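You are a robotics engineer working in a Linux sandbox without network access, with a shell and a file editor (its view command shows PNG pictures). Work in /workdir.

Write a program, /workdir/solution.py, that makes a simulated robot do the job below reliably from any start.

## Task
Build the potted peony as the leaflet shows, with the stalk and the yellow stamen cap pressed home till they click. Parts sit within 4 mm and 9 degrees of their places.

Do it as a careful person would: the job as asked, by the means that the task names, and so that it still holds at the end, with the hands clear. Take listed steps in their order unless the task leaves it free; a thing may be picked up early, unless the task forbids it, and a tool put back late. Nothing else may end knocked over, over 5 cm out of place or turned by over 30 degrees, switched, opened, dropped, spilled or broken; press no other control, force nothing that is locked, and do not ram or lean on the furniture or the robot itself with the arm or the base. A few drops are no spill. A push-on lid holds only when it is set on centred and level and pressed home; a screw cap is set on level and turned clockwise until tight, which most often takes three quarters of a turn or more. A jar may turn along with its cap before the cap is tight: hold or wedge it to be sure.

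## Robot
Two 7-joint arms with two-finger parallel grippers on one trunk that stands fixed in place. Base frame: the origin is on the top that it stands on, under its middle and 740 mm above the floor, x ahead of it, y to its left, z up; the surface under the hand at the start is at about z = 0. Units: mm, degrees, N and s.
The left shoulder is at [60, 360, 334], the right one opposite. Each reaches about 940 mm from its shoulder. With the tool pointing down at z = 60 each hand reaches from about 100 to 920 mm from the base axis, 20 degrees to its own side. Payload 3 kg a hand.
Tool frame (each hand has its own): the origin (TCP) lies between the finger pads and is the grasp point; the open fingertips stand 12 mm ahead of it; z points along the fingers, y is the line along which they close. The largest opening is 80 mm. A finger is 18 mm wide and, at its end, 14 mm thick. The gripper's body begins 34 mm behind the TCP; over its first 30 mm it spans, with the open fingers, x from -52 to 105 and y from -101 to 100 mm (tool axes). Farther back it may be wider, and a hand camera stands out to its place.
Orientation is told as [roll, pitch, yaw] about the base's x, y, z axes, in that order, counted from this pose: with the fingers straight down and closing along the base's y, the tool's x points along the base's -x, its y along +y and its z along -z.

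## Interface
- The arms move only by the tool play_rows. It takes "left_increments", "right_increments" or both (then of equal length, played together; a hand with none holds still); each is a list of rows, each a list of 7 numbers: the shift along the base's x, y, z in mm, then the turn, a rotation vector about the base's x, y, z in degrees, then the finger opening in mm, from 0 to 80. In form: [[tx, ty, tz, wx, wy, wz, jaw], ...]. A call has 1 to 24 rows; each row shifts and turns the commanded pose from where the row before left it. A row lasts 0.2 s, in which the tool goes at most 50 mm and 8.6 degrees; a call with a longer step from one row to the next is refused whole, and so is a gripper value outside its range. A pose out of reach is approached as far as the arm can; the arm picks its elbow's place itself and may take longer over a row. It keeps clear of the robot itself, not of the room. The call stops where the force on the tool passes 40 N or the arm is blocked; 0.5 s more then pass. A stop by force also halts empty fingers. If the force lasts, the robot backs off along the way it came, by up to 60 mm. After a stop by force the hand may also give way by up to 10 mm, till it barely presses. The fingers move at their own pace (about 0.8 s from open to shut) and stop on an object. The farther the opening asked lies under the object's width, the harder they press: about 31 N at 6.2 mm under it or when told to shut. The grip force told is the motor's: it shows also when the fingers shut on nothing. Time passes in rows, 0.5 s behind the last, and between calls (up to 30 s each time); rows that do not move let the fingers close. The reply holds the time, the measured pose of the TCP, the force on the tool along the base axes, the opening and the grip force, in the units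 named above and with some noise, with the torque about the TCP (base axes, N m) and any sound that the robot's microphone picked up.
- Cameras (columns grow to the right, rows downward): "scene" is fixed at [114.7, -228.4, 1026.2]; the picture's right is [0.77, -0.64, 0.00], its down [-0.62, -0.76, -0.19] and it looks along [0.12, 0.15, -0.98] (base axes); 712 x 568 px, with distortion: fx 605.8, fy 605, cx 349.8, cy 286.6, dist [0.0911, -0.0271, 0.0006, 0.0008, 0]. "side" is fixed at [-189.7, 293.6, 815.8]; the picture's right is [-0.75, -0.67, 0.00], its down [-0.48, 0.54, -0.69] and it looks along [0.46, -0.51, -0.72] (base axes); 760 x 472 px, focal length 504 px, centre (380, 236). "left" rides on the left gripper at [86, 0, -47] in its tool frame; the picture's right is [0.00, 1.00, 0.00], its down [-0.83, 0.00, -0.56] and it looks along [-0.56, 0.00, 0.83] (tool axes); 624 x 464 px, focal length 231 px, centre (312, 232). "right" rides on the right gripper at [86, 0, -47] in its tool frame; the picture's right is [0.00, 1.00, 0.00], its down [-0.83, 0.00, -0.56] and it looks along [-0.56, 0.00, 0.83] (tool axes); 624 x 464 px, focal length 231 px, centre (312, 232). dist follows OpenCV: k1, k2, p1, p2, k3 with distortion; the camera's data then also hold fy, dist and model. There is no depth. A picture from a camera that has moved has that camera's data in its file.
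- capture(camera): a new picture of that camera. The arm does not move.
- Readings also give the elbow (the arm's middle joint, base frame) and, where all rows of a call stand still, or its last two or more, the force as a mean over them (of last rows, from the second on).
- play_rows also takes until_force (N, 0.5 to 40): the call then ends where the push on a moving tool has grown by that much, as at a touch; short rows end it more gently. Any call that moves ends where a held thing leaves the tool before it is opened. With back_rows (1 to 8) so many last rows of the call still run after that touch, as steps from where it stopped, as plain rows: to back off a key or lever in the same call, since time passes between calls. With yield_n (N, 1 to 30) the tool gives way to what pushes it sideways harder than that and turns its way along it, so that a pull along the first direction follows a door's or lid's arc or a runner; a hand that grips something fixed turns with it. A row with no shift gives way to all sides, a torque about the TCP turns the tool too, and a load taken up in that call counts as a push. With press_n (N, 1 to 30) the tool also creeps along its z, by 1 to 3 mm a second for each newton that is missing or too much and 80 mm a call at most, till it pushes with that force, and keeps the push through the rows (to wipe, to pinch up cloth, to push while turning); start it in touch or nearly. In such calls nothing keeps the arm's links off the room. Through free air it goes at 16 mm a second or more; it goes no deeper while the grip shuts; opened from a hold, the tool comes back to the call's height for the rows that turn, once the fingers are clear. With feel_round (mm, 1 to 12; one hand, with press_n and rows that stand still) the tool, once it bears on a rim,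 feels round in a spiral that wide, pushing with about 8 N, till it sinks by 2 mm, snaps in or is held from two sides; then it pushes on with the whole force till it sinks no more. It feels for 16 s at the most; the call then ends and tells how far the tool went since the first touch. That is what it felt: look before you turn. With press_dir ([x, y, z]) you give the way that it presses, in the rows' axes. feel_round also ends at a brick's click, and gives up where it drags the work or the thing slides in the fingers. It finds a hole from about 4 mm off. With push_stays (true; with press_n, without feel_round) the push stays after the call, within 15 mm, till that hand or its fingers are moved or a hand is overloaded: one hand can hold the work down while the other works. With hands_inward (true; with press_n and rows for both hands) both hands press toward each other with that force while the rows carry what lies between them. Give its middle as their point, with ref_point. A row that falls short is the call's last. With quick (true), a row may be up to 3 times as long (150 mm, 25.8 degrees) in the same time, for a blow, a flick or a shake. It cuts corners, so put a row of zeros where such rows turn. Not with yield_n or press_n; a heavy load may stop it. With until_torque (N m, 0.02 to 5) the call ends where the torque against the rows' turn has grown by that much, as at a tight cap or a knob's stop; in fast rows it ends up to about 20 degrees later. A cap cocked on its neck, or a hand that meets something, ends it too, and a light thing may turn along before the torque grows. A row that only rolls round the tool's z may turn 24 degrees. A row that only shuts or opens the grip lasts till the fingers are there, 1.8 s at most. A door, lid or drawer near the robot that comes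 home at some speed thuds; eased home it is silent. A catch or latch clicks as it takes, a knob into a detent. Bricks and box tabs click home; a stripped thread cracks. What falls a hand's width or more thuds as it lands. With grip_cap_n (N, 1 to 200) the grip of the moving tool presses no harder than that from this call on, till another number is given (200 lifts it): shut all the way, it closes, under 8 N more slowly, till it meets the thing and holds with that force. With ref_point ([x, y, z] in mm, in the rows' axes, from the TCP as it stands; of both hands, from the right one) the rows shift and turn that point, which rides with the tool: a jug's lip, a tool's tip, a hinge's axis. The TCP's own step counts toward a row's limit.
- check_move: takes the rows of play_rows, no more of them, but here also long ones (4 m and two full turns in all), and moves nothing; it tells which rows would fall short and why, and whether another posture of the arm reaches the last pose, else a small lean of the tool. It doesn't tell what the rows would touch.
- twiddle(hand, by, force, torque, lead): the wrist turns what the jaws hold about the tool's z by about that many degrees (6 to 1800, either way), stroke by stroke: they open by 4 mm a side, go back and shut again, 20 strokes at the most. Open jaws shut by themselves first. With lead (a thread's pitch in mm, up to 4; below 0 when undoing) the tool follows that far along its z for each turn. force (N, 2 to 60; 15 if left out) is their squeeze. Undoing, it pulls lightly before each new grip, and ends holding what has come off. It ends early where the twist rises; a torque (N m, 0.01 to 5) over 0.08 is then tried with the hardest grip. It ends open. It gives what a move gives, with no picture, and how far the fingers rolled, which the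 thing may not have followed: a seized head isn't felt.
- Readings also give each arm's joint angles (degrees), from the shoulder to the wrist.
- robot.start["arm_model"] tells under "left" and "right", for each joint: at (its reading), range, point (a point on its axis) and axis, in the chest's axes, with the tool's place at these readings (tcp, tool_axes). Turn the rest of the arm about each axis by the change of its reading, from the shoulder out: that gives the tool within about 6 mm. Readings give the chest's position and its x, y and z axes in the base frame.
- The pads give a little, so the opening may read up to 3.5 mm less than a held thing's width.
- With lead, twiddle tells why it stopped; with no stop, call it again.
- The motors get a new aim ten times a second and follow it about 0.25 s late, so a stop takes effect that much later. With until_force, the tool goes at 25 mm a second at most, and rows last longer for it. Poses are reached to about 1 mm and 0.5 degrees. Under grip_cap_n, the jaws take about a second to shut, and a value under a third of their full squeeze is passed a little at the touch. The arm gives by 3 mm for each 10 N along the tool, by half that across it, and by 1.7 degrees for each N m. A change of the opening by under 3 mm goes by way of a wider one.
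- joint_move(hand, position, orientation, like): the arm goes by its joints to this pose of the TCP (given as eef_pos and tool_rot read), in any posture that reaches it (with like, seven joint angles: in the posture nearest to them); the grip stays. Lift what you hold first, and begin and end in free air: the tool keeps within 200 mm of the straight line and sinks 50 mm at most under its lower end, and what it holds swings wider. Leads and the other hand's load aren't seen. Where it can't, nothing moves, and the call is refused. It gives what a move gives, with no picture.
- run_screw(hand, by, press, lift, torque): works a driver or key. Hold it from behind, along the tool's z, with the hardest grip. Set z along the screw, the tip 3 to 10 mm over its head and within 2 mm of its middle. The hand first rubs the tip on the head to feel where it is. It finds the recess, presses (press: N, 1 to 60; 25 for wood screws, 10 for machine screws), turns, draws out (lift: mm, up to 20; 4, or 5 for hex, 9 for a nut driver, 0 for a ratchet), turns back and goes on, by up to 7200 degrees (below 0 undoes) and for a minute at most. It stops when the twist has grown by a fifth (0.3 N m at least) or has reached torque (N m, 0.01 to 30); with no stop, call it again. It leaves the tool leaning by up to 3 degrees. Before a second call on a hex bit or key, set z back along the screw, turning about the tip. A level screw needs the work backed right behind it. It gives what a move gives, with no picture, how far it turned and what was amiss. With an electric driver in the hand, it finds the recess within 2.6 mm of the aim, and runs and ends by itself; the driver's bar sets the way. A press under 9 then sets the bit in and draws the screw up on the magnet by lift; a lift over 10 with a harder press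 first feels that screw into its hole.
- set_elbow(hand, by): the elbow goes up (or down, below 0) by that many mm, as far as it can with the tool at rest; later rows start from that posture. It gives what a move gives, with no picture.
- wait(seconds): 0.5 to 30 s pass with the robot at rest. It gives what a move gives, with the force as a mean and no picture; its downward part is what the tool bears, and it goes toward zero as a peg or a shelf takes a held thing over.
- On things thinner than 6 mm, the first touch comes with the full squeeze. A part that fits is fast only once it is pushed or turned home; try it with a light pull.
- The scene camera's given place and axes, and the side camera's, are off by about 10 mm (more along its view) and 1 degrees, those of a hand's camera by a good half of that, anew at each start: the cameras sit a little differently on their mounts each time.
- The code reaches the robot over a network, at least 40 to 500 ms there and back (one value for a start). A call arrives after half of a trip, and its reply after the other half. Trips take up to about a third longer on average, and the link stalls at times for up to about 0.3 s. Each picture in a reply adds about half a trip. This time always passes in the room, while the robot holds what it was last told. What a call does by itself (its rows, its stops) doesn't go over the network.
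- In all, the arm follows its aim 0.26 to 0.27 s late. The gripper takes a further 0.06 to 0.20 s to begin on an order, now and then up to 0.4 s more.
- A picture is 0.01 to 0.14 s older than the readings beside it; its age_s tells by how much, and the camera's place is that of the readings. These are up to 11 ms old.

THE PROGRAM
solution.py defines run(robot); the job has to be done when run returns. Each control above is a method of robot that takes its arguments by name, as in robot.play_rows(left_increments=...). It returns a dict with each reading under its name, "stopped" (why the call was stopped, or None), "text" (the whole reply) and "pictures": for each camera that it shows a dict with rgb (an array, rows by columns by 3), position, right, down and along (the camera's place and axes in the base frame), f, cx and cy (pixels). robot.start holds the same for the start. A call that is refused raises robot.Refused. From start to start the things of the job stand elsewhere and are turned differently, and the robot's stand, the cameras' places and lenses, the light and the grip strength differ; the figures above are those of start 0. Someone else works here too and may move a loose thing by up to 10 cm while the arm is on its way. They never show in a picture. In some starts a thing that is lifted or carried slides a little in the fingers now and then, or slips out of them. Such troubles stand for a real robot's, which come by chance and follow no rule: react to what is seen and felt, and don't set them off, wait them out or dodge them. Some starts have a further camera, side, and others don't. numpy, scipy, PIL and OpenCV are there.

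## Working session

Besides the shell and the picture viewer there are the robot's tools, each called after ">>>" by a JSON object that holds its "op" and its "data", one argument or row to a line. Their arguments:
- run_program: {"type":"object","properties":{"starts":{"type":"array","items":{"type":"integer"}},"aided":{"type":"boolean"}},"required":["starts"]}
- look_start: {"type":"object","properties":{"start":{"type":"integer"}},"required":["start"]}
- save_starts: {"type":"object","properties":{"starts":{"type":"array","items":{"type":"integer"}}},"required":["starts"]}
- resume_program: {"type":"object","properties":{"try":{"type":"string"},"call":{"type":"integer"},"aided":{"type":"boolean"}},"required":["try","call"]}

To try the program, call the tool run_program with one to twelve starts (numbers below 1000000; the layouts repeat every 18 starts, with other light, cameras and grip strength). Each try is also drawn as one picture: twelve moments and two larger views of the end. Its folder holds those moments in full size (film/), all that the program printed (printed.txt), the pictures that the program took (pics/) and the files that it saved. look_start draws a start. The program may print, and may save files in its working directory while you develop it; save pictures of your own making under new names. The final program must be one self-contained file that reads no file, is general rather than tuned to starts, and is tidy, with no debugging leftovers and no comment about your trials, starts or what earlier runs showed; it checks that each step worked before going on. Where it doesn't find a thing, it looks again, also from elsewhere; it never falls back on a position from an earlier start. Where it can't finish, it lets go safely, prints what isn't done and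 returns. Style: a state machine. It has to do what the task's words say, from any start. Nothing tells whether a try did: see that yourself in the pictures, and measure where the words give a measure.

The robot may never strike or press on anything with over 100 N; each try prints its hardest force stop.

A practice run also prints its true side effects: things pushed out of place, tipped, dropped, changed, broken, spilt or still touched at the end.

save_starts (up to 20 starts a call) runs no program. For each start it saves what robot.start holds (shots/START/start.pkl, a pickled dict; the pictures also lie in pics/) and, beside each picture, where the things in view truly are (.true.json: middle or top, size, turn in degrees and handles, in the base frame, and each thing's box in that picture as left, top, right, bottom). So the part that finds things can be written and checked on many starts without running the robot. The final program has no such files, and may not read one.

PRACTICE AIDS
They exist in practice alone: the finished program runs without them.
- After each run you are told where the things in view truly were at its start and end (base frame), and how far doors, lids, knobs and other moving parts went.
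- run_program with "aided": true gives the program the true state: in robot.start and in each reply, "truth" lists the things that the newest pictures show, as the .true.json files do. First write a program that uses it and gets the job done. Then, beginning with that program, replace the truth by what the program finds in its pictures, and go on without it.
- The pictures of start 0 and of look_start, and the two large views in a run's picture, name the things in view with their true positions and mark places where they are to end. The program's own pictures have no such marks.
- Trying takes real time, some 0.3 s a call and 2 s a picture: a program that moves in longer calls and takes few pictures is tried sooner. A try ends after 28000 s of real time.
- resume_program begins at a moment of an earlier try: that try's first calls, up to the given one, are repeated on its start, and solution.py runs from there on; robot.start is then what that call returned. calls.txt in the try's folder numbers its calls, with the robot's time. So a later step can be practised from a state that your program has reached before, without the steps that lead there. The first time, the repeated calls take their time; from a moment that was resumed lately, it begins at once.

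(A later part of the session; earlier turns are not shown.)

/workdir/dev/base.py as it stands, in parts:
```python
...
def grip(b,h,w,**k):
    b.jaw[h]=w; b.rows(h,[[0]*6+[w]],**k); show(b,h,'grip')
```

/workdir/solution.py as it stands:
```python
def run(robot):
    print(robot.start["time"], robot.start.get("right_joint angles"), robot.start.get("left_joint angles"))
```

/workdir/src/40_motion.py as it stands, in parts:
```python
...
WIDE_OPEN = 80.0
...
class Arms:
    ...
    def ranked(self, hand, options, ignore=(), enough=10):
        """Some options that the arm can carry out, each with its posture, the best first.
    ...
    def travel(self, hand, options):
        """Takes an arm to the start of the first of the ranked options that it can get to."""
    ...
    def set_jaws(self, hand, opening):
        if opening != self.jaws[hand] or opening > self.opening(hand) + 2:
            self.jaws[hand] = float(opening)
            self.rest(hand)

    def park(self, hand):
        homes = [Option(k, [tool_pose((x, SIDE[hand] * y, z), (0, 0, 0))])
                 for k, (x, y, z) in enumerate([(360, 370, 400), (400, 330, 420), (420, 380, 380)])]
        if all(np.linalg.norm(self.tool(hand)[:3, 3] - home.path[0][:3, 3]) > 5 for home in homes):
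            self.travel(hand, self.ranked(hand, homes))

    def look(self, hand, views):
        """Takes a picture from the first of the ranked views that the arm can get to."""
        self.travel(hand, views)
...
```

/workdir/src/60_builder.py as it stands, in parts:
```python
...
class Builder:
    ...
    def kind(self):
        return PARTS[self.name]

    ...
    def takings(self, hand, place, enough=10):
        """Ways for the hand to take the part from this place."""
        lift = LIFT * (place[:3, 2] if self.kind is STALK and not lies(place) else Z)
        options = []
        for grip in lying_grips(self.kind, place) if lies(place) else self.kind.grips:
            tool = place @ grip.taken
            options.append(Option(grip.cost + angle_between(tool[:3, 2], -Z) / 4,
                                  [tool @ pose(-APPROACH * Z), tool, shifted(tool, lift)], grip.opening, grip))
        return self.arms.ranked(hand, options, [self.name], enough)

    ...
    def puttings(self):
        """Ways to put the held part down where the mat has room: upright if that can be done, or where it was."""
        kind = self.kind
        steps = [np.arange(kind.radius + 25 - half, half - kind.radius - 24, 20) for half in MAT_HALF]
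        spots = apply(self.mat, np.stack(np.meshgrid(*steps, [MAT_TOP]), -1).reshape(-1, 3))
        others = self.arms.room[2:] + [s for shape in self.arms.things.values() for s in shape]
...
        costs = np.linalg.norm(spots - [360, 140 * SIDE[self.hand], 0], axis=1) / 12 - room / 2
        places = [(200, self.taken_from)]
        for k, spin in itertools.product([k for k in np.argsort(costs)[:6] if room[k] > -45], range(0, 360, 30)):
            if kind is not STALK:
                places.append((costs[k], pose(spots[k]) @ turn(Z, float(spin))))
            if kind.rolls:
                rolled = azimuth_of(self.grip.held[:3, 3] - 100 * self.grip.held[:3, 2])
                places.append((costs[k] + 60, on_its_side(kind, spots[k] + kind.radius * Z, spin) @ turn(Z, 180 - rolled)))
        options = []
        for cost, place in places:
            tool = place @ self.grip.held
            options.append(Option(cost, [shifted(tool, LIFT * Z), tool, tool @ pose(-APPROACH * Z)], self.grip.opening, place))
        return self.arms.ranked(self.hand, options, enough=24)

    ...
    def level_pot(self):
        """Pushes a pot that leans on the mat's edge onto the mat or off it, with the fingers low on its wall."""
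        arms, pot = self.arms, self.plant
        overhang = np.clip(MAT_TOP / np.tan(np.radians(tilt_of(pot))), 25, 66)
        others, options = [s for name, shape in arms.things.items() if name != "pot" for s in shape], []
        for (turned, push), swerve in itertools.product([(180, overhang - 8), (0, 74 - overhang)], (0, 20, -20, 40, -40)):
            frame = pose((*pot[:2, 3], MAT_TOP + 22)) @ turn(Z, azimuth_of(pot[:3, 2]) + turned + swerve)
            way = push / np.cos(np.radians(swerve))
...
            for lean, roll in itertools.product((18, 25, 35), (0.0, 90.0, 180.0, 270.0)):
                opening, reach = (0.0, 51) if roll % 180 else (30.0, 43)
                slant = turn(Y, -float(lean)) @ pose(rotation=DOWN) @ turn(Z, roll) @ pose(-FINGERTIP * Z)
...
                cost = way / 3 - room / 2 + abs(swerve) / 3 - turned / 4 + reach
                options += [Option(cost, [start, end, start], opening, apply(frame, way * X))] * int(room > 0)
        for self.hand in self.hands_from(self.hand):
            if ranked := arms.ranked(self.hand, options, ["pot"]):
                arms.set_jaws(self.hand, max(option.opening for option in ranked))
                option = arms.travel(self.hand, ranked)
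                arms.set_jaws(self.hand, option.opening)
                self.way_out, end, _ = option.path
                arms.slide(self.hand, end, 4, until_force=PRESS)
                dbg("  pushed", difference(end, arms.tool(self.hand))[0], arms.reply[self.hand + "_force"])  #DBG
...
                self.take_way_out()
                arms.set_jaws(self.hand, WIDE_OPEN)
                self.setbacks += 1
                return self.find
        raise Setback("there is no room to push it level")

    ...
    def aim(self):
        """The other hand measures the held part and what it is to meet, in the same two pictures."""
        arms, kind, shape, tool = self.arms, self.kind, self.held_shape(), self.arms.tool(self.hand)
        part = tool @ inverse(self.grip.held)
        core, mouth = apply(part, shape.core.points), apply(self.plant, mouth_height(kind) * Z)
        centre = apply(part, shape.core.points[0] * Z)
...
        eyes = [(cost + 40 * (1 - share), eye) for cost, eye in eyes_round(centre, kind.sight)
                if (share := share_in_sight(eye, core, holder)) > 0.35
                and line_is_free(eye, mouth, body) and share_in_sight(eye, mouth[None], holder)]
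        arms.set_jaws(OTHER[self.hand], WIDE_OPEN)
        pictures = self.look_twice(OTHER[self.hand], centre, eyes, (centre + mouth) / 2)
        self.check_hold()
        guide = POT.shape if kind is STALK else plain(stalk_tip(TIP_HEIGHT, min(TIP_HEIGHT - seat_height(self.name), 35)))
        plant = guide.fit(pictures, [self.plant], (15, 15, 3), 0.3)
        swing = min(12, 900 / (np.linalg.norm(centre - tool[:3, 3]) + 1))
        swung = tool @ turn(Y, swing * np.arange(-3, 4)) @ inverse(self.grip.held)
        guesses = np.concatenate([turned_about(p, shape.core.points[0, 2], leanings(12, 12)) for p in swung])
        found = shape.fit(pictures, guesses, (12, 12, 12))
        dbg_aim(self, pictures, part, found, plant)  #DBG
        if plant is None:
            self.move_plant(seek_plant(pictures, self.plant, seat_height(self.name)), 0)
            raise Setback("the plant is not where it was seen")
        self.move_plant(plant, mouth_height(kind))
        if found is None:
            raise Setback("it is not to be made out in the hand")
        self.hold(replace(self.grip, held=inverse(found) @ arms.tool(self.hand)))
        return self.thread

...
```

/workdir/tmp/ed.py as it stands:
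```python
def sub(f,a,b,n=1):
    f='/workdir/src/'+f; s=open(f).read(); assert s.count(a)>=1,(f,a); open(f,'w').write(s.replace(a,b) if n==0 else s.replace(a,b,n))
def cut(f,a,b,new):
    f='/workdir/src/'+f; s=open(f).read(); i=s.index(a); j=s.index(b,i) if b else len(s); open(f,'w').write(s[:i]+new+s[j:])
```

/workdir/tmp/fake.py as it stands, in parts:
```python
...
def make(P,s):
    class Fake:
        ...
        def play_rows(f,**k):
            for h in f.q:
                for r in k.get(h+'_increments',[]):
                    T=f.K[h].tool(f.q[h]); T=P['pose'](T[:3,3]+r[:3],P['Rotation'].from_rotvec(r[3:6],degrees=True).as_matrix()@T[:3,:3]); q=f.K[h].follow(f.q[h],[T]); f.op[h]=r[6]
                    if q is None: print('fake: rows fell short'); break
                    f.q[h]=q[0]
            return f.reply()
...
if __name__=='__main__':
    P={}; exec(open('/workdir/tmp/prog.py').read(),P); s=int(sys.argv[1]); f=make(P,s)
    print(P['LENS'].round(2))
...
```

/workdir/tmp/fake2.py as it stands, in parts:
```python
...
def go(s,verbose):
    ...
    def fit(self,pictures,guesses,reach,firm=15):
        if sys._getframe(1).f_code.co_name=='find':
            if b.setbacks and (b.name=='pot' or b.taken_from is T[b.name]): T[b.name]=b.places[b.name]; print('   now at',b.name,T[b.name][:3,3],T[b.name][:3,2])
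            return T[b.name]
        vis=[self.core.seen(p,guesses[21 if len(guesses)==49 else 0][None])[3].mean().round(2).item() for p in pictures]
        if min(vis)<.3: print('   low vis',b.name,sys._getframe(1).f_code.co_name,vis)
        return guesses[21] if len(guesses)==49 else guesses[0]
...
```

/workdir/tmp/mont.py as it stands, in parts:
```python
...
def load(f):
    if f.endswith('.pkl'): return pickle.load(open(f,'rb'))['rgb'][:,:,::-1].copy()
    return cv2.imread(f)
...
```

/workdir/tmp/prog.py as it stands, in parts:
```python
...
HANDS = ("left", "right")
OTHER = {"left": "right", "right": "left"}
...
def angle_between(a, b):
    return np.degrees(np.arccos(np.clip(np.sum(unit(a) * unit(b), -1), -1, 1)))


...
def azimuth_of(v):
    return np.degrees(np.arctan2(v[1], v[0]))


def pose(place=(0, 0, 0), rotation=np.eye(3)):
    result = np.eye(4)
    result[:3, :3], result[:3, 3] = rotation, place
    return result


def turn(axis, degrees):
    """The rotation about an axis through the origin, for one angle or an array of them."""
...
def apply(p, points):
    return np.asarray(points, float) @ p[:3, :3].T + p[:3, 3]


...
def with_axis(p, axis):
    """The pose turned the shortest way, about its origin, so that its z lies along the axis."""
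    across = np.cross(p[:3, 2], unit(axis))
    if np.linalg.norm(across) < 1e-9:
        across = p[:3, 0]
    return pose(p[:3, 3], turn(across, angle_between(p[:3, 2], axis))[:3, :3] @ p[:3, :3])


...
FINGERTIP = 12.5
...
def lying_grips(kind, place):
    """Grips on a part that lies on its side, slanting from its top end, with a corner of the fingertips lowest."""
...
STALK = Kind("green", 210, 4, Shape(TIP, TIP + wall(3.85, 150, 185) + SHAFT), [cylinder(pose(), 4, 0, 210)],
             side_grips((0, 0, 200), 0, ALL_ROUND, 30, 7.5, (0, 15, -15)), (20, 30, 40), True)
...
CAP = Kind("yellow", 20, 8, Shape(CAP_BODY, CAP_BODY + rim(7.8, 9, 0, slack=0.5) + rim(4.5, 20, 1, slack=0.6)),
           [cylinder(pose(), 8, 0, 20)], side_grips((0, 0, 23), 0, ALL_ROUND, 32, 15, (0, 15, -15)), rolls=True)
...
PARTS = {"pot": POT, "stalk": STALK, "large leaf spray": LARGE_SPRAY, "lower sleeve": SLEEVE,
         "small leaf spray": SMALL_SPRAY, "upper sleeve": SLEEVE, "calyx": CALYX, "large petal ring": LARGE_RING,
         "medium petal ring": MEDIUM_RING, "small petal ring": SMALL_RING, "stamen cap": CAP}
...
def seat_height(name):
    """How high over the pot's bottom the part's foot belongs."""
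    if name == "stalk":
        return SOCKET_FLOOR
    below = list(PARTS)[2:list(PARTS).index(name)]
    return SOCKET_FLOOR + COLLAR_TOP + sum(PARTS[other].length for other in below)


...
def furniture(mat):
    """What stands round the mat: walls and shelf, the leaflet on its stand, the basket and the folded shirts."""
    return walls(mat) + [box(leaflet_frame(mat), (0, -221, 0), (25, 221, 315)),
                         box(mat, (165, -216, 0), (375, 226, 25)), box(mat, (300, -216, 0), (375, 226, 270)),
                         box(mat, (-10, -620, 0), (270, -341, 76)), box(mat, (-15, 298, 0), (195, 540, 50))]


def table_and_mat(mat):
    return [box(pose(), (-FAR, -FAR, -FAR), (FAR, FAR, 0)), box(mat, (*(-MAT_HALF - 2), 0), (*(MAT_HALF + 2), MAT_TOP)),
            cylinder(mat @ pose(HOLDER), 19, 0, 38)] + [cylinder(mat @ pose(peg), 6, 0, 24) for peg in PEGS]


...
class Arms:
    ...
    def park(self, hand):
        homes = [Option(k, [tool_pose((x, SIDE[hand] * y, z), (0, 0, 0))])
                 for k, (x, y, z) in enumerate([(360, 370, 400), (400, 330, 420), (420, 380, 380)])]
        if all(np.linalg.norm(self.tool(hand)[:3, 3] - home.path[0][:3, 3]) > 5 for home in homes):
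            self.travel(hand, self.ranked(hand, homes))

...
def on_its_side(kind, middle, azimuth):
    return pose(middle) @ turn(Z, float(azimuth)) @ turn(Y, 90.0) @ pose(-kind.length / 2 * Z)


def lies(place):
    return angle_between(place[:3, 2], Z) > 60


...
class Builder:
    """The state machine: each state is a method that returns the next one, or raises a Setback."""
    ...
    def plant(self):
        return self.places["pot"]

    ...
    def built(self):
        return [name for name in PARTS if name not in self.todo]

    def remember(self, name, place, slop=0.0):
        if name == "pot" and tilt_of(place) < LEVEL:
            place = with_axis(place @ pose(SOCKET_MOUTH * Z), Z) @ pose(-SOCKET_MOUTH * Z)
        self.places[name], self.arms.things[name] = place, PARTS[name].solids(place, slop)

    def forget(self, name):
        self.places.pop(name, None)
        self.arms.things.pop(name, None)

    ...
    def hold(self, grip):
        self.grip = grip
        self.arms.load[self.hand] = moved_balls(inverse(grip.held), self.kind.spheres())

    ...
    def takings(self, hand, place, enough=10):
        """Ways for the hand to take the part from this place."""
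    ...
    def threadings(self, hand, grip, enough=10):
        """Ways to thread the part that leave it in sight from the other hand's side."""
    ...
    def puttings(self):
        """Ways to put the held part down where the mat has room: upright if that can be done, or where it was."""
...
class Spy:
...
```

```bash
cd /workdir; python3 - <<'E'
exec(open('/workdir/tmp/ed.py').read())
f='40_motion.py'
sub(f,'''            self.travel(hand, self.ranked(hand, homes))
''','''            self.travel(hand, self.ranked(hand, homes))
        if not len(self.load[hand]):
            self.set_jaws(hand, WIDE_OPEN)
''')
f='60_builder.py'
sub(f,'''        arms.set_jaws(OTHER[self.hand], WIDE_OPEN)
''','')
sub(f,'''                arms.set_jaws(self.hand, WIDE_OPEN)
''','')
cut(f,'''        places = [(200, self.taken_from)]''','''        options = []
        for cost, place in places''','''        toward_hand = azimuth_of(-self.grip.held[:3, 2])
        attitudes = [(0, pose()), (10, pose(2 * Z) @ turn(Y, -15.0))] * (kind is not STALK)
        attitudes += [(60, on_its_side(kind, kind.radius * Z, 180) @ turn(Z, 0.0))] * kind.rolls
        places = [(200, self.taken_from)]
        for k, spin, (cost, attitude) in itertools.product(np.argsort(costs)[:6], range(0, 360, 30), attitudes):
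            if room[k] > -45:
                places.append((costs[k] + cost, pose(spots[k]) @ turn(Z, float(spin)) @ attitude @ turn(Z, -toward_hand)))
''')
sub(f,'''        attitudes += [(60, on_its_side(kind, kind.radius * Z, 180) @ turn(Z, 0.0))] * kind.rolls''','''        attitudes += [(60, on_its_side(kind, kind.radius * Z, 0) @ turn(Z, 180.0))] * kind.rolls''')
s=open('/workdir/tmp/fake2.py').read()
s=s.replace("T[b.name]=b.places[b.name];","T[b.name]=b.places[b.name] if lies(b.places[b.name]) else with_axis(b.places[b.name],Z);")
open('/workdir/tmp/fake2.py','w').write(s)
s=open('/workdir/tmp/fake.py').read()
s=s.replace("print('fake: rows fell short'); break","print('fake: rows fell short',f.q[h].round()) if not np.array_equal(f.q[h],getattr(f,'l',0)) else 0; f.l=f.q[h]; break")
open('/workdir/tmp/fake.py','w').write(s)
E
python3 build.py lib; export OMP_NUM_THREADS=1; (timeout 575 python3 -u tmp/fake2.py q 0 1 2 3 4 5 6 7 8 > tmp/f1.txt 2>&1 &  timeout 575 python3 -u tmp/fake2.py q 9 10 11 12 13 14 15 16 17 > tmp/f2.txt 2>&1; wait); cat tmp/f1.txt tmp/f2.txt | grep -v "is built" | cut -c1-170
```

```text
== start 0 pot [ 264. -161.]
   low vis lower sleeve aim [0.49, 0.21]
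fake: rows fell short [  83.   -1.  -15.  139.  147.   26. -157.]
    small petal ring: no free way for the arm ['carry']
   now at stamen cap [363. 133.  16.] [0. 1. 0.]
   now at stamen cap [354.34 138.    16.  ] [0.87 0.5  0.  ]
   now at stamen cap [354.34 138.    16.  ] [0.87 0.5  0.  ]
   now at stamen cap [354.34 138.    16.  ] [0.87 0.5  0.  ]
   now at stamen cap [354.34 138.    16.  ] [0.87 0.5  0.  ]
   now at stamen cap [354.34 138.    16.  ] [0.87 0.5  0.  ]
   now at stamen cap [354.34 138.    16.  ] [0.87 0.5  0.  ]
== start 9 pot [345.   0.]
    small petal ring: no free way for the arm ['pick']
   now at stamen cap [ 341.66 -162.     16.  ] [-0.87 -0.5   0.  ]
   now at stamen cap [ 341.66 -162.     16.  ] [-0.87 -0.5   0.  ]
   now at stamen cap [ 341.66 -162.     16.  ] [-0.87 -0.5   0.  ]
   now at stamen cap [ 341.66 -162.     16.  ] [-0.87 -0.5   0.  ]
   now at stamen cap [ 341.66 -162.     16.  ] [-0.87 -0.5   0.  ]
   now at stamen cap [ 341.66 -162.     16.  ] [-0.87 -0.5   0.  ]
   now at stamen cap [ 341.66 -162.     16.  ] [-0.87 -0.5   0.  ]
```

```bash
cd /workdir; pgrep -af fake2; grep -n "def puttings" -A 24 src/60_builder.py; cat > tmp/scene.py <<'E'
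"""a builder in a made-up state, on the kinematic stand-in"""
import sys,time,numpy as np
sys.path.insert(0,'/workdir/tmp')
from fake import make
P={}; exec(open('/workdir/tmp/prog.py').read(),P); globals().update({k:v for k,v in P.items() if not k.startswith('__')})
def scene(name,pot,mat=(365,0)):
    f=make(P,17); P['_state']['robot']=spy=Spy(f,save=False); b=Builder(spy); b.mat=pose((*mat,0)); b.casts={1:1}
    b.arms.room=table_and_mat(b.mat)+furniture(b.mat)
    b.todo=list(PARTS)[list(PARTS).index(name):]
    b.remember('pot',pose(pot))
    for n in b.built[1:]: b.remember(n,b.plant@pose(seat_height(n)*Z))
    for h in HANDS: b.arms.park(h)
    return b
E
cat > tmp/t23.py <<'E'
exec(open('/workdir/tmp/scene.py').read())
b=scene('stamen cap',(345,0,8)); b.hand='right'
place=on_its_side(CAP,(350,-165,16),210); b.remember(b.name,place); b.taken_from=place
G=lying_grips(CAP,place)
ok=b.takings('right',place,100); print(len(G),len(ok))
for o in ok:
    g=o.detail; t=time.time()
    if abs(g.held[2,3]-0)<99 and g.cost%1<9:
        ins=round(20-apply(g.held,(0,0,FINGERTIP))[2],1)
        th=b.threadings('right',g,1); b.hold(g); b.forget(b.name); pu=b.puttings(); b.grip=None; b.arms.load['right']=np.zeros((0,4)); b.remember(b.name,place)
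        print('slant %.0f camera up %d tipdepth %.1f'%(angle_between(g.held[:3,2],-Z),g.held[2,0]>0,ins),'thread',len(th),'upright',sum(not lies(p.detail) for p in pu),'%.1fs'%(time.time()-t))
E
OMP_NUM_THREADS=1 timeout 500 python3 tmp/t23.py
```

```text
211:    def puttings(self):
212-        """Ways to put the held part down where the mat has room: upright if that can be done, or where it was."""
213-        kind = self.kind
214-        steps = [np.arange(kind.radius + 25 - half, half - kind.radius - 24, 20) for half in MAT_HALF]
215-        spots = apply(self.mat, np.stack(np.meshgrid(*steps, [MAT_TOP]), -1).reshape(-1, 3))
216-        others = self.arms.room[2:] + [s for shape in self.arms.things.values() for s in shape]
217-        room = Solids(others).clearances(spots[:, None] + 20 * Z, kind.radius + 60.0)
218-        costs = np.linalg.norm(spots - [360, 140 * SIDE[self.hand], 0], axis=1) / 12 - room / 2
219-        toward_hand = azimuth_of(-self.grip.held[:3, 2])
220-        attitudes = [(0, pose()), (10, pose(2 * Z) @ turn(Y, -15.0))] * (kind is not STALK)
221-        attitudes += [(60, on_its_side(kind, kind.radius * Z, 0) @ turn(Z, 180.0))] * kind.rolls
222-        places = [(200, self.taken_from)]
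223-        for k, spin, (cost, attitude) in itertools.product(np.argsort(costs)[:6], range(0, 360, 30), attitudes):
224-            if room[k] > -45:
225-                places.append((costs[k] + cost, pose(spots[k]) @ turn(Z, float(spin)) @ attitude @ turn(Z, -toward_hand)))
226-        options = []
227-        for cost, place in places:
228-            tool = place @ self.grip.held
229-            options.append(Option(cost, [shifted(tool, LIFT * Z), tool, tool @ pose(-APPROACH * Z)], self.grip.opening, place))
230-        return self.arms.ranked(self.hand, options, enough=24)
231-
232-    def put_down(self, options):
233-        option = self.arms.travel(self.hand, options)
234-        self.way_out, down, drawn_back = option.path
235-        self.arms.slide(self.hand, shifted(down, 10 * Z))
36 17
slant 78 camera up 0 tipdepth 13.8 thread 0 upright 0 1.4s
slant 65 camera up 0 tipdepth 13.2 thread 0 upright 0 1.4s
slant 78 camera up 0 tipdepth 10.8 thread 0 upright 0 1.0s
slant 65 camera up 0 tipdepth 10.2 thread 0 upright 0 1.3s
slant 65 camera up 0 tipdepth 16.2 thread 0 upright 0 1.3s
slant 65 camera up 1 tipdepth 13.2 thread 0 upright 24 1.3s
slant 78 camera up 0 tipdepth 16.8 thread 0 upright 0 1.1s
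slant 65 camera up 1 tipdepth 10.2 thread 0 upright 24 1.3s
slant 65 camera up 1 tipdepth 16.2 thread 0 upright 0 1.4s
slant 90 camera up 1 tipdepth 5.0 thread 0 upright 0 1.5s
slant 90 camera up 0 tipdepth 5.0 thread 0 upright 0 0.9s
slant 90 camera up 1 tipdepth 2.0 thread 0 upright 0 1.1s
slant 90 camera up 0 tipdepth 2.0 thread 0 upright 0 0.7s
slant 90 camera up 1 tipdepth 8.0 thread 0 upright 0 1.0s
slant 90 camera up 0 tipdepth 8.0 thread 0 upright 0 0.7s
slant 55 camera up 0 tipdepth 12.4 thread 0 upright 0 1.0s
slant 55 camera up 0 tipdepth 15.4 thread 0 upright 0 1.1s
```

```bash
cd /workdir && wc -l src/* && cat build.py && cat tmp/ed.py && ls runs | tail -20
```

```text
  163 src/10_geometry.py
  132 src/20_arm.py
  131 src/30_camera.py
  176 src/34_outline.py
  151 src/36_parts.py
  376 src/40_motion.py
  171 src/50_survey.py
  534 src/60_builder.py
   53 src/dev_collect.py
  107 src/dev_tail.py
 1994 total
import sys,glob,re
mode=sys.argv[1]
extra=sys.argv[2:]
files=sorted(glob.glob('/workdir/src/[0-9]*.py'))
s=''.join(open(f).read() for f in files)
if mode=='final':
    s=''.join(l for l in s.splitlines(True) if not l.rstrip().endswith('#DBG'))
    open('/workdir/solution.py','w').write(s.rstrip('\n')+'\n')
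else:
    s+=''.join(open(f).read() for f in extra)+open('/workdir/src/dev_tail.py').read()
    open('/workdir/solution.py' if mode=='dev' else '/workdir/tmp/prog.py','w').write(s)
compile(s,'solution','exec')
def sub(f,a,b,n=1):
    f='/workdir/src/'+f; s=open(f).read(); assert s.count(a)>=1,(f,a); open(f,'w').write(s.replace(a,b) if n==0 else s.replace(a,b,n))
def cut(f,a,b,new):
    f='/workdir/src/'+f; s=open(f).read(); i=s.index(a); j=s.index(b,i) if b else len(s); open(f,'w').write(s[:i]+new+s[j:])
004_start17
005_start17
006_start17
007_start17
008_start17
009_start17
010_start17
011_start0
011_start1
011_start12
012_start1
012_start12
012_start17
012_start2
012_start4
012_start7
013_start1
014_start1
015_start17
016_start4
```

```bash
cd /workdir && cat src/60_builder.py
```

```text
# ---------------------------------------------------------------------------------------------------- the job

HOVER = 62
APPROACH = 50
LIFT = 58
DEPTHS = (35, 25, 18, 13, 9.5, 7, 5)
TOUCH = 3.0
PRESS = 14.0
LEVEL = 2.5
TRIES = 10


def mouth_height(kind):
    """How high over the pot's bottom the part's foot meets what it goes into or onto."""
    return SOCKET_MOUTH if kind is STALK else TIP_HEIGHT


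def threading_path(name, frame, held, depth):
    """Tool poses: over the plant, with the part threaded so deep, and drawn back from there."""
    mouth = mouth_height(PARTS[name])
    over, threaded = [frame @ pose((mouth + height) * Z) @ held for height in (HOVER, -depth)]
    return [over, threaded, threaded @ pose(-APPROACH * Z)]


def threading_depths(name):
    room = mouth_height(PARTS[name]) - seat_height(name)
    return [room] if name == "stalk" else [depth for depth in DEPTHS if depth <= room]


def share_in_sight(eye, points, blockers):
    rays = points - eye
    return np.mean(free_ranges(eye, unit(rays), blockers) > np.linalg.norm(rays, axis=1))


def tilt_of(place):
    return angle_between(place[:3, 2], Z)


class Builder:
    """The state machine: each state is a method that returns the next one, or raises a Setback."""

    def __init__(self, robot):
        self.arms = Arms(robot)
        self.todo = list(PARTS)
        self.mat = None
        self.casts = {}
        self.places = {}
        self.hand = HANDS[0]
        self.grip = None
        self.taken_from = None
        self.way_out = None
        self.released = False
        self.clicked = False
        self.setbacks = 0

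    def run(self):
        state = self.get_bearings
        while state:
            try:
                dbg_state(self, state)  #DBG
                state = state()
            except Setback as setback:
                print(f"{self.todo[0] if self.todo else 'At the end'}: {setback}")
                state = self.recover

    # what is known

    @property
    def name(self):
        return self.todo[0]

    @property
    def kind(self):
        return PARTS[self.name]

    @property
    def plant(self):
        return self.places["pot"]

    @property
    def built(self):
        return [name for name in PARTS if name not in self.todo]

    def remember(self, name, place, slop=0.0):
        if name == "pot" and tilt_of(place) < LEVEL:
            place = with_axis(place @ pose(SOCKET_MOUTH * Z), Z) @ pose(-SOCKET_MOUTH * Z)
        self.places[name], self.arms.things[name] = place, PARTS[name].solids(place, slop)

    def forget(self, name):
        self.places.pop(name, None)
        self.arms.things.pop(name, None)

    def move_plant(self, found, height):
        """Shifts the plant so that its axis, at this height, lies where that of the found pose does."""
        shift = apply(found, height * Z) - apply(self.plant, height * Z)
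        for name in self.built:
            self.remember(name, shifted(self.places[name], shift))

    def take_stock(self, pictures, names):
        """Finds these loose parts anew in the pictures, the large ones first; the part in work is a twin's last."""
        for name in names:
            self.forget(name)
        maps = {}
        for name in sorted(names, key=lambda n: (n != "pot", -PARTS[n].radius - PARTS[n].length / 8, n == self.name)):
            kind = PARTS[name]
            height = 68 if kind is POT else 10 if kind is STALK else 28 if kind.colour in ("pale", "pink") else 18
            if height not in maps:
                screens = [moved_balls(self.places[n], PARTS[n].spheres()) + [0, 0, 0, 3]
                           for n in {"pot", *self.built} if n in self.places]
                maps[height] = colour_maps(pictures, self.casts, height, np.concatenate([np.zeros((0, 4))] + screens))
            taken = furniture(self.mat) + robot_stand() + [cylinder(self.mat @ pose(HOLDER), 28, 0, 100)]
            taken += [s for n, p in self.places.items() for s in PARTS[n].solids(p, 8)]
            place = spot(kind, maps[height], taken)
            if kind is STALK and place is None:
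                self.remember(name, self.mat @ pose(HOLDER + MAT_TOP * Z), 12)
            elif kind is STALK:
                self.remember(name, on_its_side(kind, place[:3, 3] + 6 * Z, azimuth_of(place[:3, 0])), 7)
            elif place is not None:
                self.remember(name, place, 7)

    def holds_part(self):
        return self.grip is not None and abs(self.arms.opening(self.hand) - self.grip.width) < 3.5 + 0.15 * self.grip.width

    def check_hold(self):
        if not self.holds_part():
            raise Setback(f"it is not in the fingers, which read {self.arms.opening(self.hand)} mm")

    def hold(self, grip):
        self.grip = grip
        self.arms.load[self.hand] = moved_balls(inverse(grip.held), self.kind.spheres())

    def let_go(self):
        self.arms.set_jaws(self.hand, self.grip.opening)
        self.arms.load[self.hand], self.grip = np.zeros((0, 4)), None

    def take_way_out(self):
        way_out, self.way_out = self.way_out, None
        if way_out is not None and self.arms.slide(self.hand, way_out):
            raise Setback("the hand was stopped as it drew back")

    def hands_from(self, first):
        """Both hands, one after the other, each with the other one parked; after some setbacks, the other way round."""
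        for hand in (first, OTHER[first])[::1 if self.setbacks % 6 < 3 else -1]:
            self.arms.park(OTHER[hand])
            yield hand

    # looking

    def look_round(self, hands, views):
        pictures = []
        for hand in hands:
            self.arms.park(OTHER[hand])
            for options in survey_views(hand, self.mat, views):
                ranked = self.arms.ranked(hand, options)
                if ranked:
                    pictures.append(self.arms.look(hand, ranked))
        return pictures

    def look_twice(self, hand, centre, eyes, target):
        """Two pictures of the target, from eyes that lie well apart as seen from the centre."""
        first = self.arms.look(hand, self.arms.ranked(hand, views_from(eyes, target)))
        return [first, self.arms.look(hand, self.arms.ranked(hand, views_from(apart_from(first, centre, eyes), target)))]

    def look_closely(self, hand, centre, elevations, ignore):
        solids = Solids(self.arms.solids(ignore))
        eyes = [(cost, eye) for cost, eye in eyes_round(centre, elevations) if line_is_free(eye, centre, solids)]
        return self.look_twice(hand, centre, eyes, centre)

    # ways to take and to put

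    def takings(self, hand, place, enough=10):
        """Ways for the hand to take the part from this place."""
        lift = LIFT * (place[:3, 2] if self.kind is STALK and not lies(place) else Z)
        options = []
        for grip in lying_grips(self.kind, place) if lies(place) else self.kind.grips:
            tool = place @ grip.taken
            options.append(Option(grip.cost + angle_between(tool[:3, 2], -Z) / 4,
                                  [tool @ pose(-APPROACH * Z), tool, shifted(tool, lift)], grip.opening, grip))
        return self.arms.ranked(hand, options, [self.name], enough)

    def good_takings(self, hand, place):
        """The best few ways to take the part in which it can also be threaded."""
        good = (option for option in self.takings(hand, place, 16) if self.threadings(hand, option.detail, 1))
        return list(itertools.islice(good, 3))

    def spins(self):
        """How the part may be turned on the plant: the small spray's leaves go between those of the large one."""
        if self.kind is not SMALL_SPRAY:
            return np.arange(0, 360, 15.0)
        return azimuth_of((inverse(self.plant) @ self.places["large leaf spray"])[:3, 0]) + np.array([60, 180, 300])

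    def held_shape(self):
        return STALK_FOOT if self.kind is STALK else self.kind.shape

    def threadings(self, hand, grip, enough=10):
        """Ways to thread the part that leave it in sight from the other hand's side."""
        azimuths = np.arange(0, 360, 15)
        core, holder = self.held_shape().core.points, moved_balls(grip.held, hand_balls(grip.width))
        eyes = core.mean(0) + 125 * heading(azimuths, self.kind.sight[1])
        roomy = (cdist(eyes, holder[:, :3]) - holder[:, 3]).min(1) > 45
        sight = np.array([share_in_sight(eye, core, holder) for eye in eyes]) * roomy
        options = []
        for spin in self.spins():
            frame = self.plant @ turn(Z, spin)
            facing = np.maximum(0, heading(azimuths + azimuth_of(frame[:3, 0])) @ (-SIDE[hand] * Y)) ** 2
            for k, depth in enumerate(threading_depths(self.name)):
                options.append(Option(8 * k - 40 * facing @ sight / facing.sum(),
                                      threading_path(self.name, frame, grip.held, depth), grip.opening))
        return self.arms.ranked(hand, options, enough=enough)

    def puttings(self):
        """Ways to put the held part down where the mat has room: upright if that can be done, or where it was."""
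        kind = self.kind
        steps = [np.arange(kind.radius + 25 - half, half - kind.radius - 24, 20) for half in MAT_HALF]
        spots = apply(self.mat, np.stack(np.meshgrid(*steps, [MAT_TOP]), -1).reshape(-1, 3))
        others = self.arms.room[2:] + [s for shape in self.arms.things.values() for s in shape]
        room = Solids(others).clearances(spots[:, None] + 20 * Z, kind.radius + 60.0)
        costs = np.linalg.norm(spots - [360, 140 * SIDE[self.hand], 0], axis=1) / 12 - room / 2
        toward_hand = azimuth_of(-self.grip.held[:3, 2])
        attitudes = [(0, pose()), (10, pose(2 * Z) @ turn(Y, -15.0))] * (kind is not STALK)
        attitudes += [(60, on_its_side(kind, kind.radius * Z, 0) @ turn(Z, 180.0))] * kind.rolls
        places = [(200, self.taken_from)]
        for k, spin, (cost, attitude) in itertools.product(np.argsort(costs)[:6], range(0, 360, 30), attitudes):
            if room[k] > -45:
                places.append((costs[k] + cost, pose(spots[k]) @ turn(Z, float(spin)) @ attitude @ turn(Z, -toward_hand)))
        options = []
        for cost, place in places:
            tool = place @ self.grip.held
            options.append(Option(cost, [shifted(tool, LIFT * Z), tool, tool @ pose(-APPROACH * Z)], self.grip.opening, place))
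        return self.arms.ranked(self.hand, options, enough=24)

    def put_down(self, options):
        option = self.arms.travel(self.hand, options)
        self.way_out, down, drawn_back = option.path
        self.arms.slide(self.hand, shifted(down, 10 * Z))
        self.arms.slide(self.hand, down, 2, until_force=TOUCH)
        self.let_go()
        self.remember(self.name, option.detail, 7)
        self.way_out = drawn_back
        self.take_way_out()

    # states

    def get_bearings(self):
        """Finds the mat, calibrates the hand cameras on the table and the leaflet, and takes stock of the parts."""
        arms = self.arms
        arms.room = unknown_room()
        pictures = [arms.look(hand, arms.ranked(hand, first_views(hand))) for hand in HANDS]
        self.mat = find_mat(pictures)
        arms.room = table_and_mat(self.mat) + furniture(self.mat) + unseen_parts(self.mat)
        pictures += self.look_round(HANDS, TABLE_VIEWS + LEAFLET_VIEWS)
        arms.mount_error = calibrate(pictures)
        for picture in pictures:
            picture.camera = picture.tool @ LENS @ arms.mount_error[picture.hand]
        self.mat = find_mat(pictures)
        arms.room = table_and_mat(self.mat) + furniture(self.mat)
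        self.casts = {hand: mat_chroma([p for p in pictures if p.hand == hand], self.mat) for hand in HANDS}
        dbg_dump("survey", pictures=pictures, mat=self.mat)  #DBG
        self.take_stock(pictures, self.todo)
        return self.find

    def survey(self):
        """Looks over the whole table again for the parts that are still loose."""
        pictures = self.look_round(HANDS, TABLE_VIEWS)
        dbg_dump("resurvey", pictures=pictures, mat=self.mat, places=self.places, todo=self.todo)  #DBG
        self.take_stock(pictures, self.todo)
        if self.name in self.places:
            self.released = False
            return self.find
        if self.kind is POT:
            raise Setback("it is nowhere to be seen")
        return self.check

    def find(self):
        """Measures from close by how the next part lies."""
        if self.name not in self.places:
            return self.survey
        place, kind = self.places[self.name], self.kind
        self.hand = next(self.hands_from(HANDS[bool(place[1, 3] < 0)]))
        height = 12 if lies(place) else kind.shape.core.points[0, 2] + MAT_TOP / 2
        pictures = self.look_closely(self.hand, kind.middle(place) * [1, 1, 0] + height * Z, (52, 63), [self.name])
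        found = kind.shape.fit(pictures, resting_poses(kind, place), (15, 15, 9))
        dbg_dump("find", pictures=pictures, name=self.name, guess=place, found=found)  #DBG
        if found is None:
            self.take_stock(pictures, [self.name])
            if self.setbacks % 2:
                self.forget(self.name)
            raise Setback("it is not where it was seen")
        self.remember(self.name, found)
        if kind is not POT:
            return self.pick
        return self.level_pot if tilt_of(found) > LEVEL and self.setbacks < TRIES / 2 else self.next_part

    def level_pot(self):
        """Pushes a pot that leans on the mat's edge onto the mat or off it, with the fingers low on its wall."""
        arms, pot = self.arms, self.plant
        overhang = np.clip(MAT_TOP / np.tan(np.radians(tilt_of(pot))), 25, 66)
        others, options = [s for name, shape in arms.things.items() if name != "pot" for s in shape], []
        for (turned, push), swerve in itertools.product([(180, overhang - 8), (0, 74 - overhang)], (0, 20, -20, 40, -40)):
            frame = pose((*pot[:2, 3], MAT_TOP + 22)) @ turn(Z, azimuth_of(pot[:3, 2]) + turned + swerve)
            way = push / np.cos(np.radians(swerve))
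            room = Solids(others + robot_stand()).clearances(apply(frame, [way * X]), 50.0)
            for lean, roll in itertools.product((18, 25, 35), (0.0, 90.0, 180.0, 270.0)):
                opening, reach = (0.0, 51) if roll % 180 else (30.0, 43)
                slant = turn(Y, -float(lean)) @ pose(rotation=DOWN) @ turn(Z, roll) @ pose(-FINGERTIP * Z)
                start, end = [frame @ pose(x * X) @ slant for x in (-35 - reach, way - reach)]
                cost = way / 3 - room / 2 + abs(swerve) / 3 - turned / 4 + reach
                options += [Option(cost, [start, end, start], opening, apply(frame, way * X))] * int(room > 0)
        for self.hand in self.hands_from(self.hand):
            if ranked := arms.ranked(self.hand, options, ["pot"]):
                arms.set_jaws(self.hand, max(option.opening for option in ranked))
                option = arms.travel(self.hand, ranked)
                arms.set_jaws(self.hand, option.opening)
                self.way_out, end, _ = option.path
                arms.slide(self.hand, end, 4, until_force=PRESS)
                dbg("  pushed", difference(end, arms.tool(self.hand))[0], arms.reply[self.hand + "_force"])  #DBG
                self.remember("pot", pose(option.detail - 26 * Z), 10)
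                self.take_way_out()
                self.setbacks += 1
                return self.find
        raise Setback("there is no room to push it level")

    def pick(self):
        """Takes the part with a grip in which it can be threaded or, failing that, moved to a better place."""
        place = self.places[self.name]
        for takings, next_state in (self.good_takings, self.carry), (self.takings, self.move_aside):
            for hand in self.hands_from(self.hand):
                if options := takings(hand, place):
                    self.hand = hand
                    self.take(options, place)
                    return next_state
        raise Setback("neither hand can get at it")

    def take(self, options, place):
        arms, hand = self.arms, self.hand
        arms.set_jaws(hand, max(option.opening for option in options))
        option = arms.travel(hand, options)
        arms.set_jaws(hand, option.opening)
        arms.rest(hand)
        if not self.kind.shape.still_at(arms.capture(hand), place):
            raise Setback("it has moved")
        self.way_out, taken, lifted = option.path
        arms.settle(hand, between(self.way_out, taken, 0.45))
        stopped = arms.slide(hand, taken, 5, until_force=TOUCH)
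        if np.linalg.norm(difference(arms.tool(hand), taken)[0]) > 3:
            raise Setback(f"the fingers did not get round it: {stopped}")
        self.grip, self.way_out, self.taken_from = option.detail, lifted, place
        arms.set_jaws(hand, 0)
        arms.rest(hand)
        dbg("  shut", arms.opening(hand), self.grip.width, difference(taken, arms.tool(hand))[0], angle_between(taken[:3, 2], -Z))  #DBG
        self.check_hold()
        self.forget(self.name)
        self.hold(self.grip)
        self.take_way_out()
        self.check_hold()

    def move_aside(self):
        """Puts the part down so that it can be taken with a better grip."""
        self.arms.park(OTHER[self.hand])
        options = self.puttings()
        load, self.arms.load[self.hand] = self.arms.load[self.hand], np.zeros((0, 4))
        better = (o for o in options if not lies(o.detail) or self.good_takings(self.hand, o.detail))
        better = list(itertools.islice(better, 3))
        self.arms.load[self.hand] = load
        self.put_down(better or options)
        self.setbacks += 1
        return self.find if self.setbacks < TRIES else self.finish

    def carry(self):
        """Brings the part over the plant."""
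        arms = self.arms
        arms.park(OTHER[self.hand])
        options = self.threadings(self.hand, self.grip)
        if not options:
            return self.move_aside
        option = arms.travel(self.hand, options)
        arms.rest(self.hand)
        self.check_hold()
        arms.claim(self.hand, option.path)
        return self.aim

    def aim(self):
        """The other hand measures the held part and what it is to meet, in the same two pictures."""
        arms, kind, shape, tool = self.arms, self.kind, self.held_shape(), self.arms.tool(self.hand)
        part = tool @ inverse(self.grip.held)
        core, mouth = apply(part, shape.core.points), apply(self.plant, mouth_height(kind) * Z)
        centre = apply(part, shape.core.points[0] * Z)
        holder, body = arms.spheres(self.hand, loaded=False), Solids(kind.solids(part, 2))
        eyes = [(cost + 40 * (1 - share), eye) for cost, eye in eyes_round(centre, kind.sight)
                if (share := share_in_sight(eye, core, holder)) > 0.35
                and line_is_free(eye, mouth, body) and share_in_sight(eye, mouth[None], holder)]
        pictures = self.look_twice(OTHER[self.hand], centre, eyes, (centre + mouth) / 2)
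        self.check_hold()
        guide = POT.shape if kind is STALK else plain(stalk_tip(TIP_HEIGHT, min(TIP_HEIGHT - seat_height(self.name), 35)))
        plant = guide.fit(pictures, [self.plant], (15, 15, 3), 0.3)
        swing = min(12, 900 / (np.linalg.norm(centre - tool[:3, 3]) + 1))
        swung = tool @ turn(Y, swing * np.arange(-3, 4)) @ inverse(self.grip.held)
        guesses = np.concatenate([turned_about(p, shape.core.points[0, 2], leanings(12, 12)) for p in swung])
        found = shape.fit(pictures, guesses, (12, 12, 12))
        dbg_aim(self, pictures, part, found, plant)  #DBG
        if plant is None:
            self.move_plant(seek_plant(pictures, self.plant, seat_height(self.name)), 0)
            raise Setback("the plant is not where it was seen")
        self.move_plant(plant, mouth_height(kind))
        if found is None:
            raise Setback("it is not to be made out in the hand")
        self.hold(replace(self.grip, held=inverse(found) @ arms.tool(self.hand)))
        return self.thread

    def thread(self):
        """Lines the part up, and lowers it gently as far as the hand has room."""
        arms, hand, held = self.arms, self.hand, self.grip.held
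        arms.claim(hand, None)
        level = with_axis(arms.tool(hand) @ inverse(held), self.plant[:3, 2])
        spin = azimuth_of((inverse(self.plant) @ level)[:3, 0])
        if self.kind is SMALL_SPRAY:
            spin = min(self.spins(), key=lambda s: angle_between(heading(s), heading(spin)))
        frame = self.plant @ turn(Z, spin)
        for depth in threading_depths(self.name):
            over, threaded, drawn_back = path = threading_path(self.name, frame, held, depth)
            if arms.can_slide(hand, [arms.tool(hand)] + path, self.grip.opening):
                break
        else:
            raise Setback("the hand has no room to thread it")
        arms.slide(hand, over)
        self.way_out = over
        arms.settle(hand, between(over, threaded, (HOVER - 6) / (HOVER + depth)))
        self.check_hold()
        home = mouth_height(self.kind) - seat_height(self.name)
        goal = shifted(threaded, -2 * frame[:3, 2]) if depth == home else threaded
        arms.sounds.clear()
        stopped = arms.slide(hand, goal, 4, until_force=TOUCH)
        reached = depth - difference(threaded, arms.tool(hand))[0] @ frame[:3, 2]
        dbg("  threaded", depth, reached, arms.reply[hand + "_force"], arms.opening(hand))  #DBG
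        if self.kind in (STALK, CAP) and stopped and reached > 2.5 and not arms.heard_click():
            arms.slide(hand, goal, 2, until_force=PRESS)
        elif reached < min(depth, 10) - 2:
            raise Setback("it did not go on")
        self.check_hold()
        self.clicked = arms.heard_click()
        if self.kind is STALK and not self.clicked:
            raise Setback("it did not click")
        self.way_out = drawn_back
        self.remember(self.name, frame @ pose(seat_height(self.name) * Z))
        return self.release

    def release(self):
        self.released = True
        self.let_go()
        self.arms.rest(self.hand)
        self.take_way_out()
        self.clicked = self.clicked or self.arms.heard_click()
        return self.check

    def check(self):
        """Makes sure that the part sits in its place on the plant."""
        kind, seat = self.kind, self.plant @ pose(seat_height(self.name) * Z)
        centre = apply(seat, kind.shape.core.points[0] * Z)
        pictures = self.look_closely(next(self.hands_from(OTHER[self.hand])), centre, kind.sight, [self.name, "stalk"])
        found = kind.shape.fit(pictures, [seat], (12, 12, 4) if kind is STALK else (4, 4, 8))
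        dbg_dump("check", pictures=pictures, name=self.name, guess=seat, found=found)  #DBG
        if found is None:
            raise Setback("it is not seen in its place")
        dbg("  seat", apply(inverse(seat), found[:3, 3]), angle_between(found[:3, 2], seat[:3, 2]), azimuth_of(found[:3, 0]))  #DBG
        if kind is CAP and not self.clicked:
            self.remember(self.name, found)
            return self.press_cap
        if kind is STALK:
            self.move_plant(found @ pose(-SOCKET_FLOOR * Z), TIP_HEIGHT)
            seat = self.plant @ pose(SOCKET_FLOOR * Z)
        off = apply(found, kind.shape.core.points[0] * Z) - apply(seat, kind.shape.core.points[0] * Z)
        if np.linalg.norm(off) > 4 or angle_between(found[:3, 2], seat[:3, 2]) > 9:
            raise Setback("it does not sit in its place")
        self.remember(self.name, seat @ turn(Z, azimuth_of((inverse(seat) @ found)[:3, 0])))
        return self.next_part

    def press_cap(self):
        """Pushes the cap home with the shut fingers."""
        arms, hand = self.arms, self.hand
        top = seat_height(self.name) + CAP.length + FINGERTIP
        paths = [[self.plant @ turn(Z, spin) @ pose((top + height) * Z, DOWN) for height in (APPROACH, -3)]
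                 for spin in np.arange(0, 360, 30.0)]
        arms.park(OTHER[hand])
        arms.set_jaws(hand, 0)
        options = arms.ranked(hand, [Option(0, path, 0) for path in paths], ["stalk", self.name])
        self.way_out, pressed = arms.travel(hand, options).path
        arms.settle(hand, between(self.way_out, pressed, 0.6))
        arms.slide(hand, pressed, 2, until_force=PRESS)
        dbg("  pressed", difference(pressed, arms.tool(hand))[0], arms.reply[hand + "_force"])  #DBG
        self.take_way_out()
        self.clicked = arms.heard_click()
        if not self.clicked:
            raise Setback("it did not click")
        return self.check

    def next_part(self):
        self.todo.pop(0)
        self.released = self.clicked = False
        self.setbacks = self.arms.whim = 0
        return self.find if self.todo else self.finish

    def recover(self):
        """Gets the hand clear and takes the step up again, with a growing liking for other ways to do it."""
        self.setbacks += 1
        self.arms.whim = 5.0 * self.setbacks
        self.arms.claim(self.hand, None)
        if self.setbacks > TRIES + 3:
            print("Not done:", ", ".join(self.todo) or "drawing the hands back")
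            return None
        if self.grip and not self.holds_part():
            self.let_go()
        self.take_way_out()
        if self.setbacks > TRIES or not self.todo:
            return self.finish
        if not self.casts:
            return self.get_bearings
        if self.released:
            return self.check if self.setbacks % 3 else self.survey
        if self.grip:
            return self.carry if self.setbacks % 5 or self.kind is STALK else self.move_aside
        return self.find

    def finish(self):
        """Puts down what is still held, and draws both hands away."""
        if self.grip:
            self.put_down(self.puttings())
        for hand in HANDS:
            self.arms.park(hand)
        print("Not done: " + ", ".join(self.todo) if self.todo else "The peony is built.")
        return None


def run(robot):
    Builder(robot).run()
```

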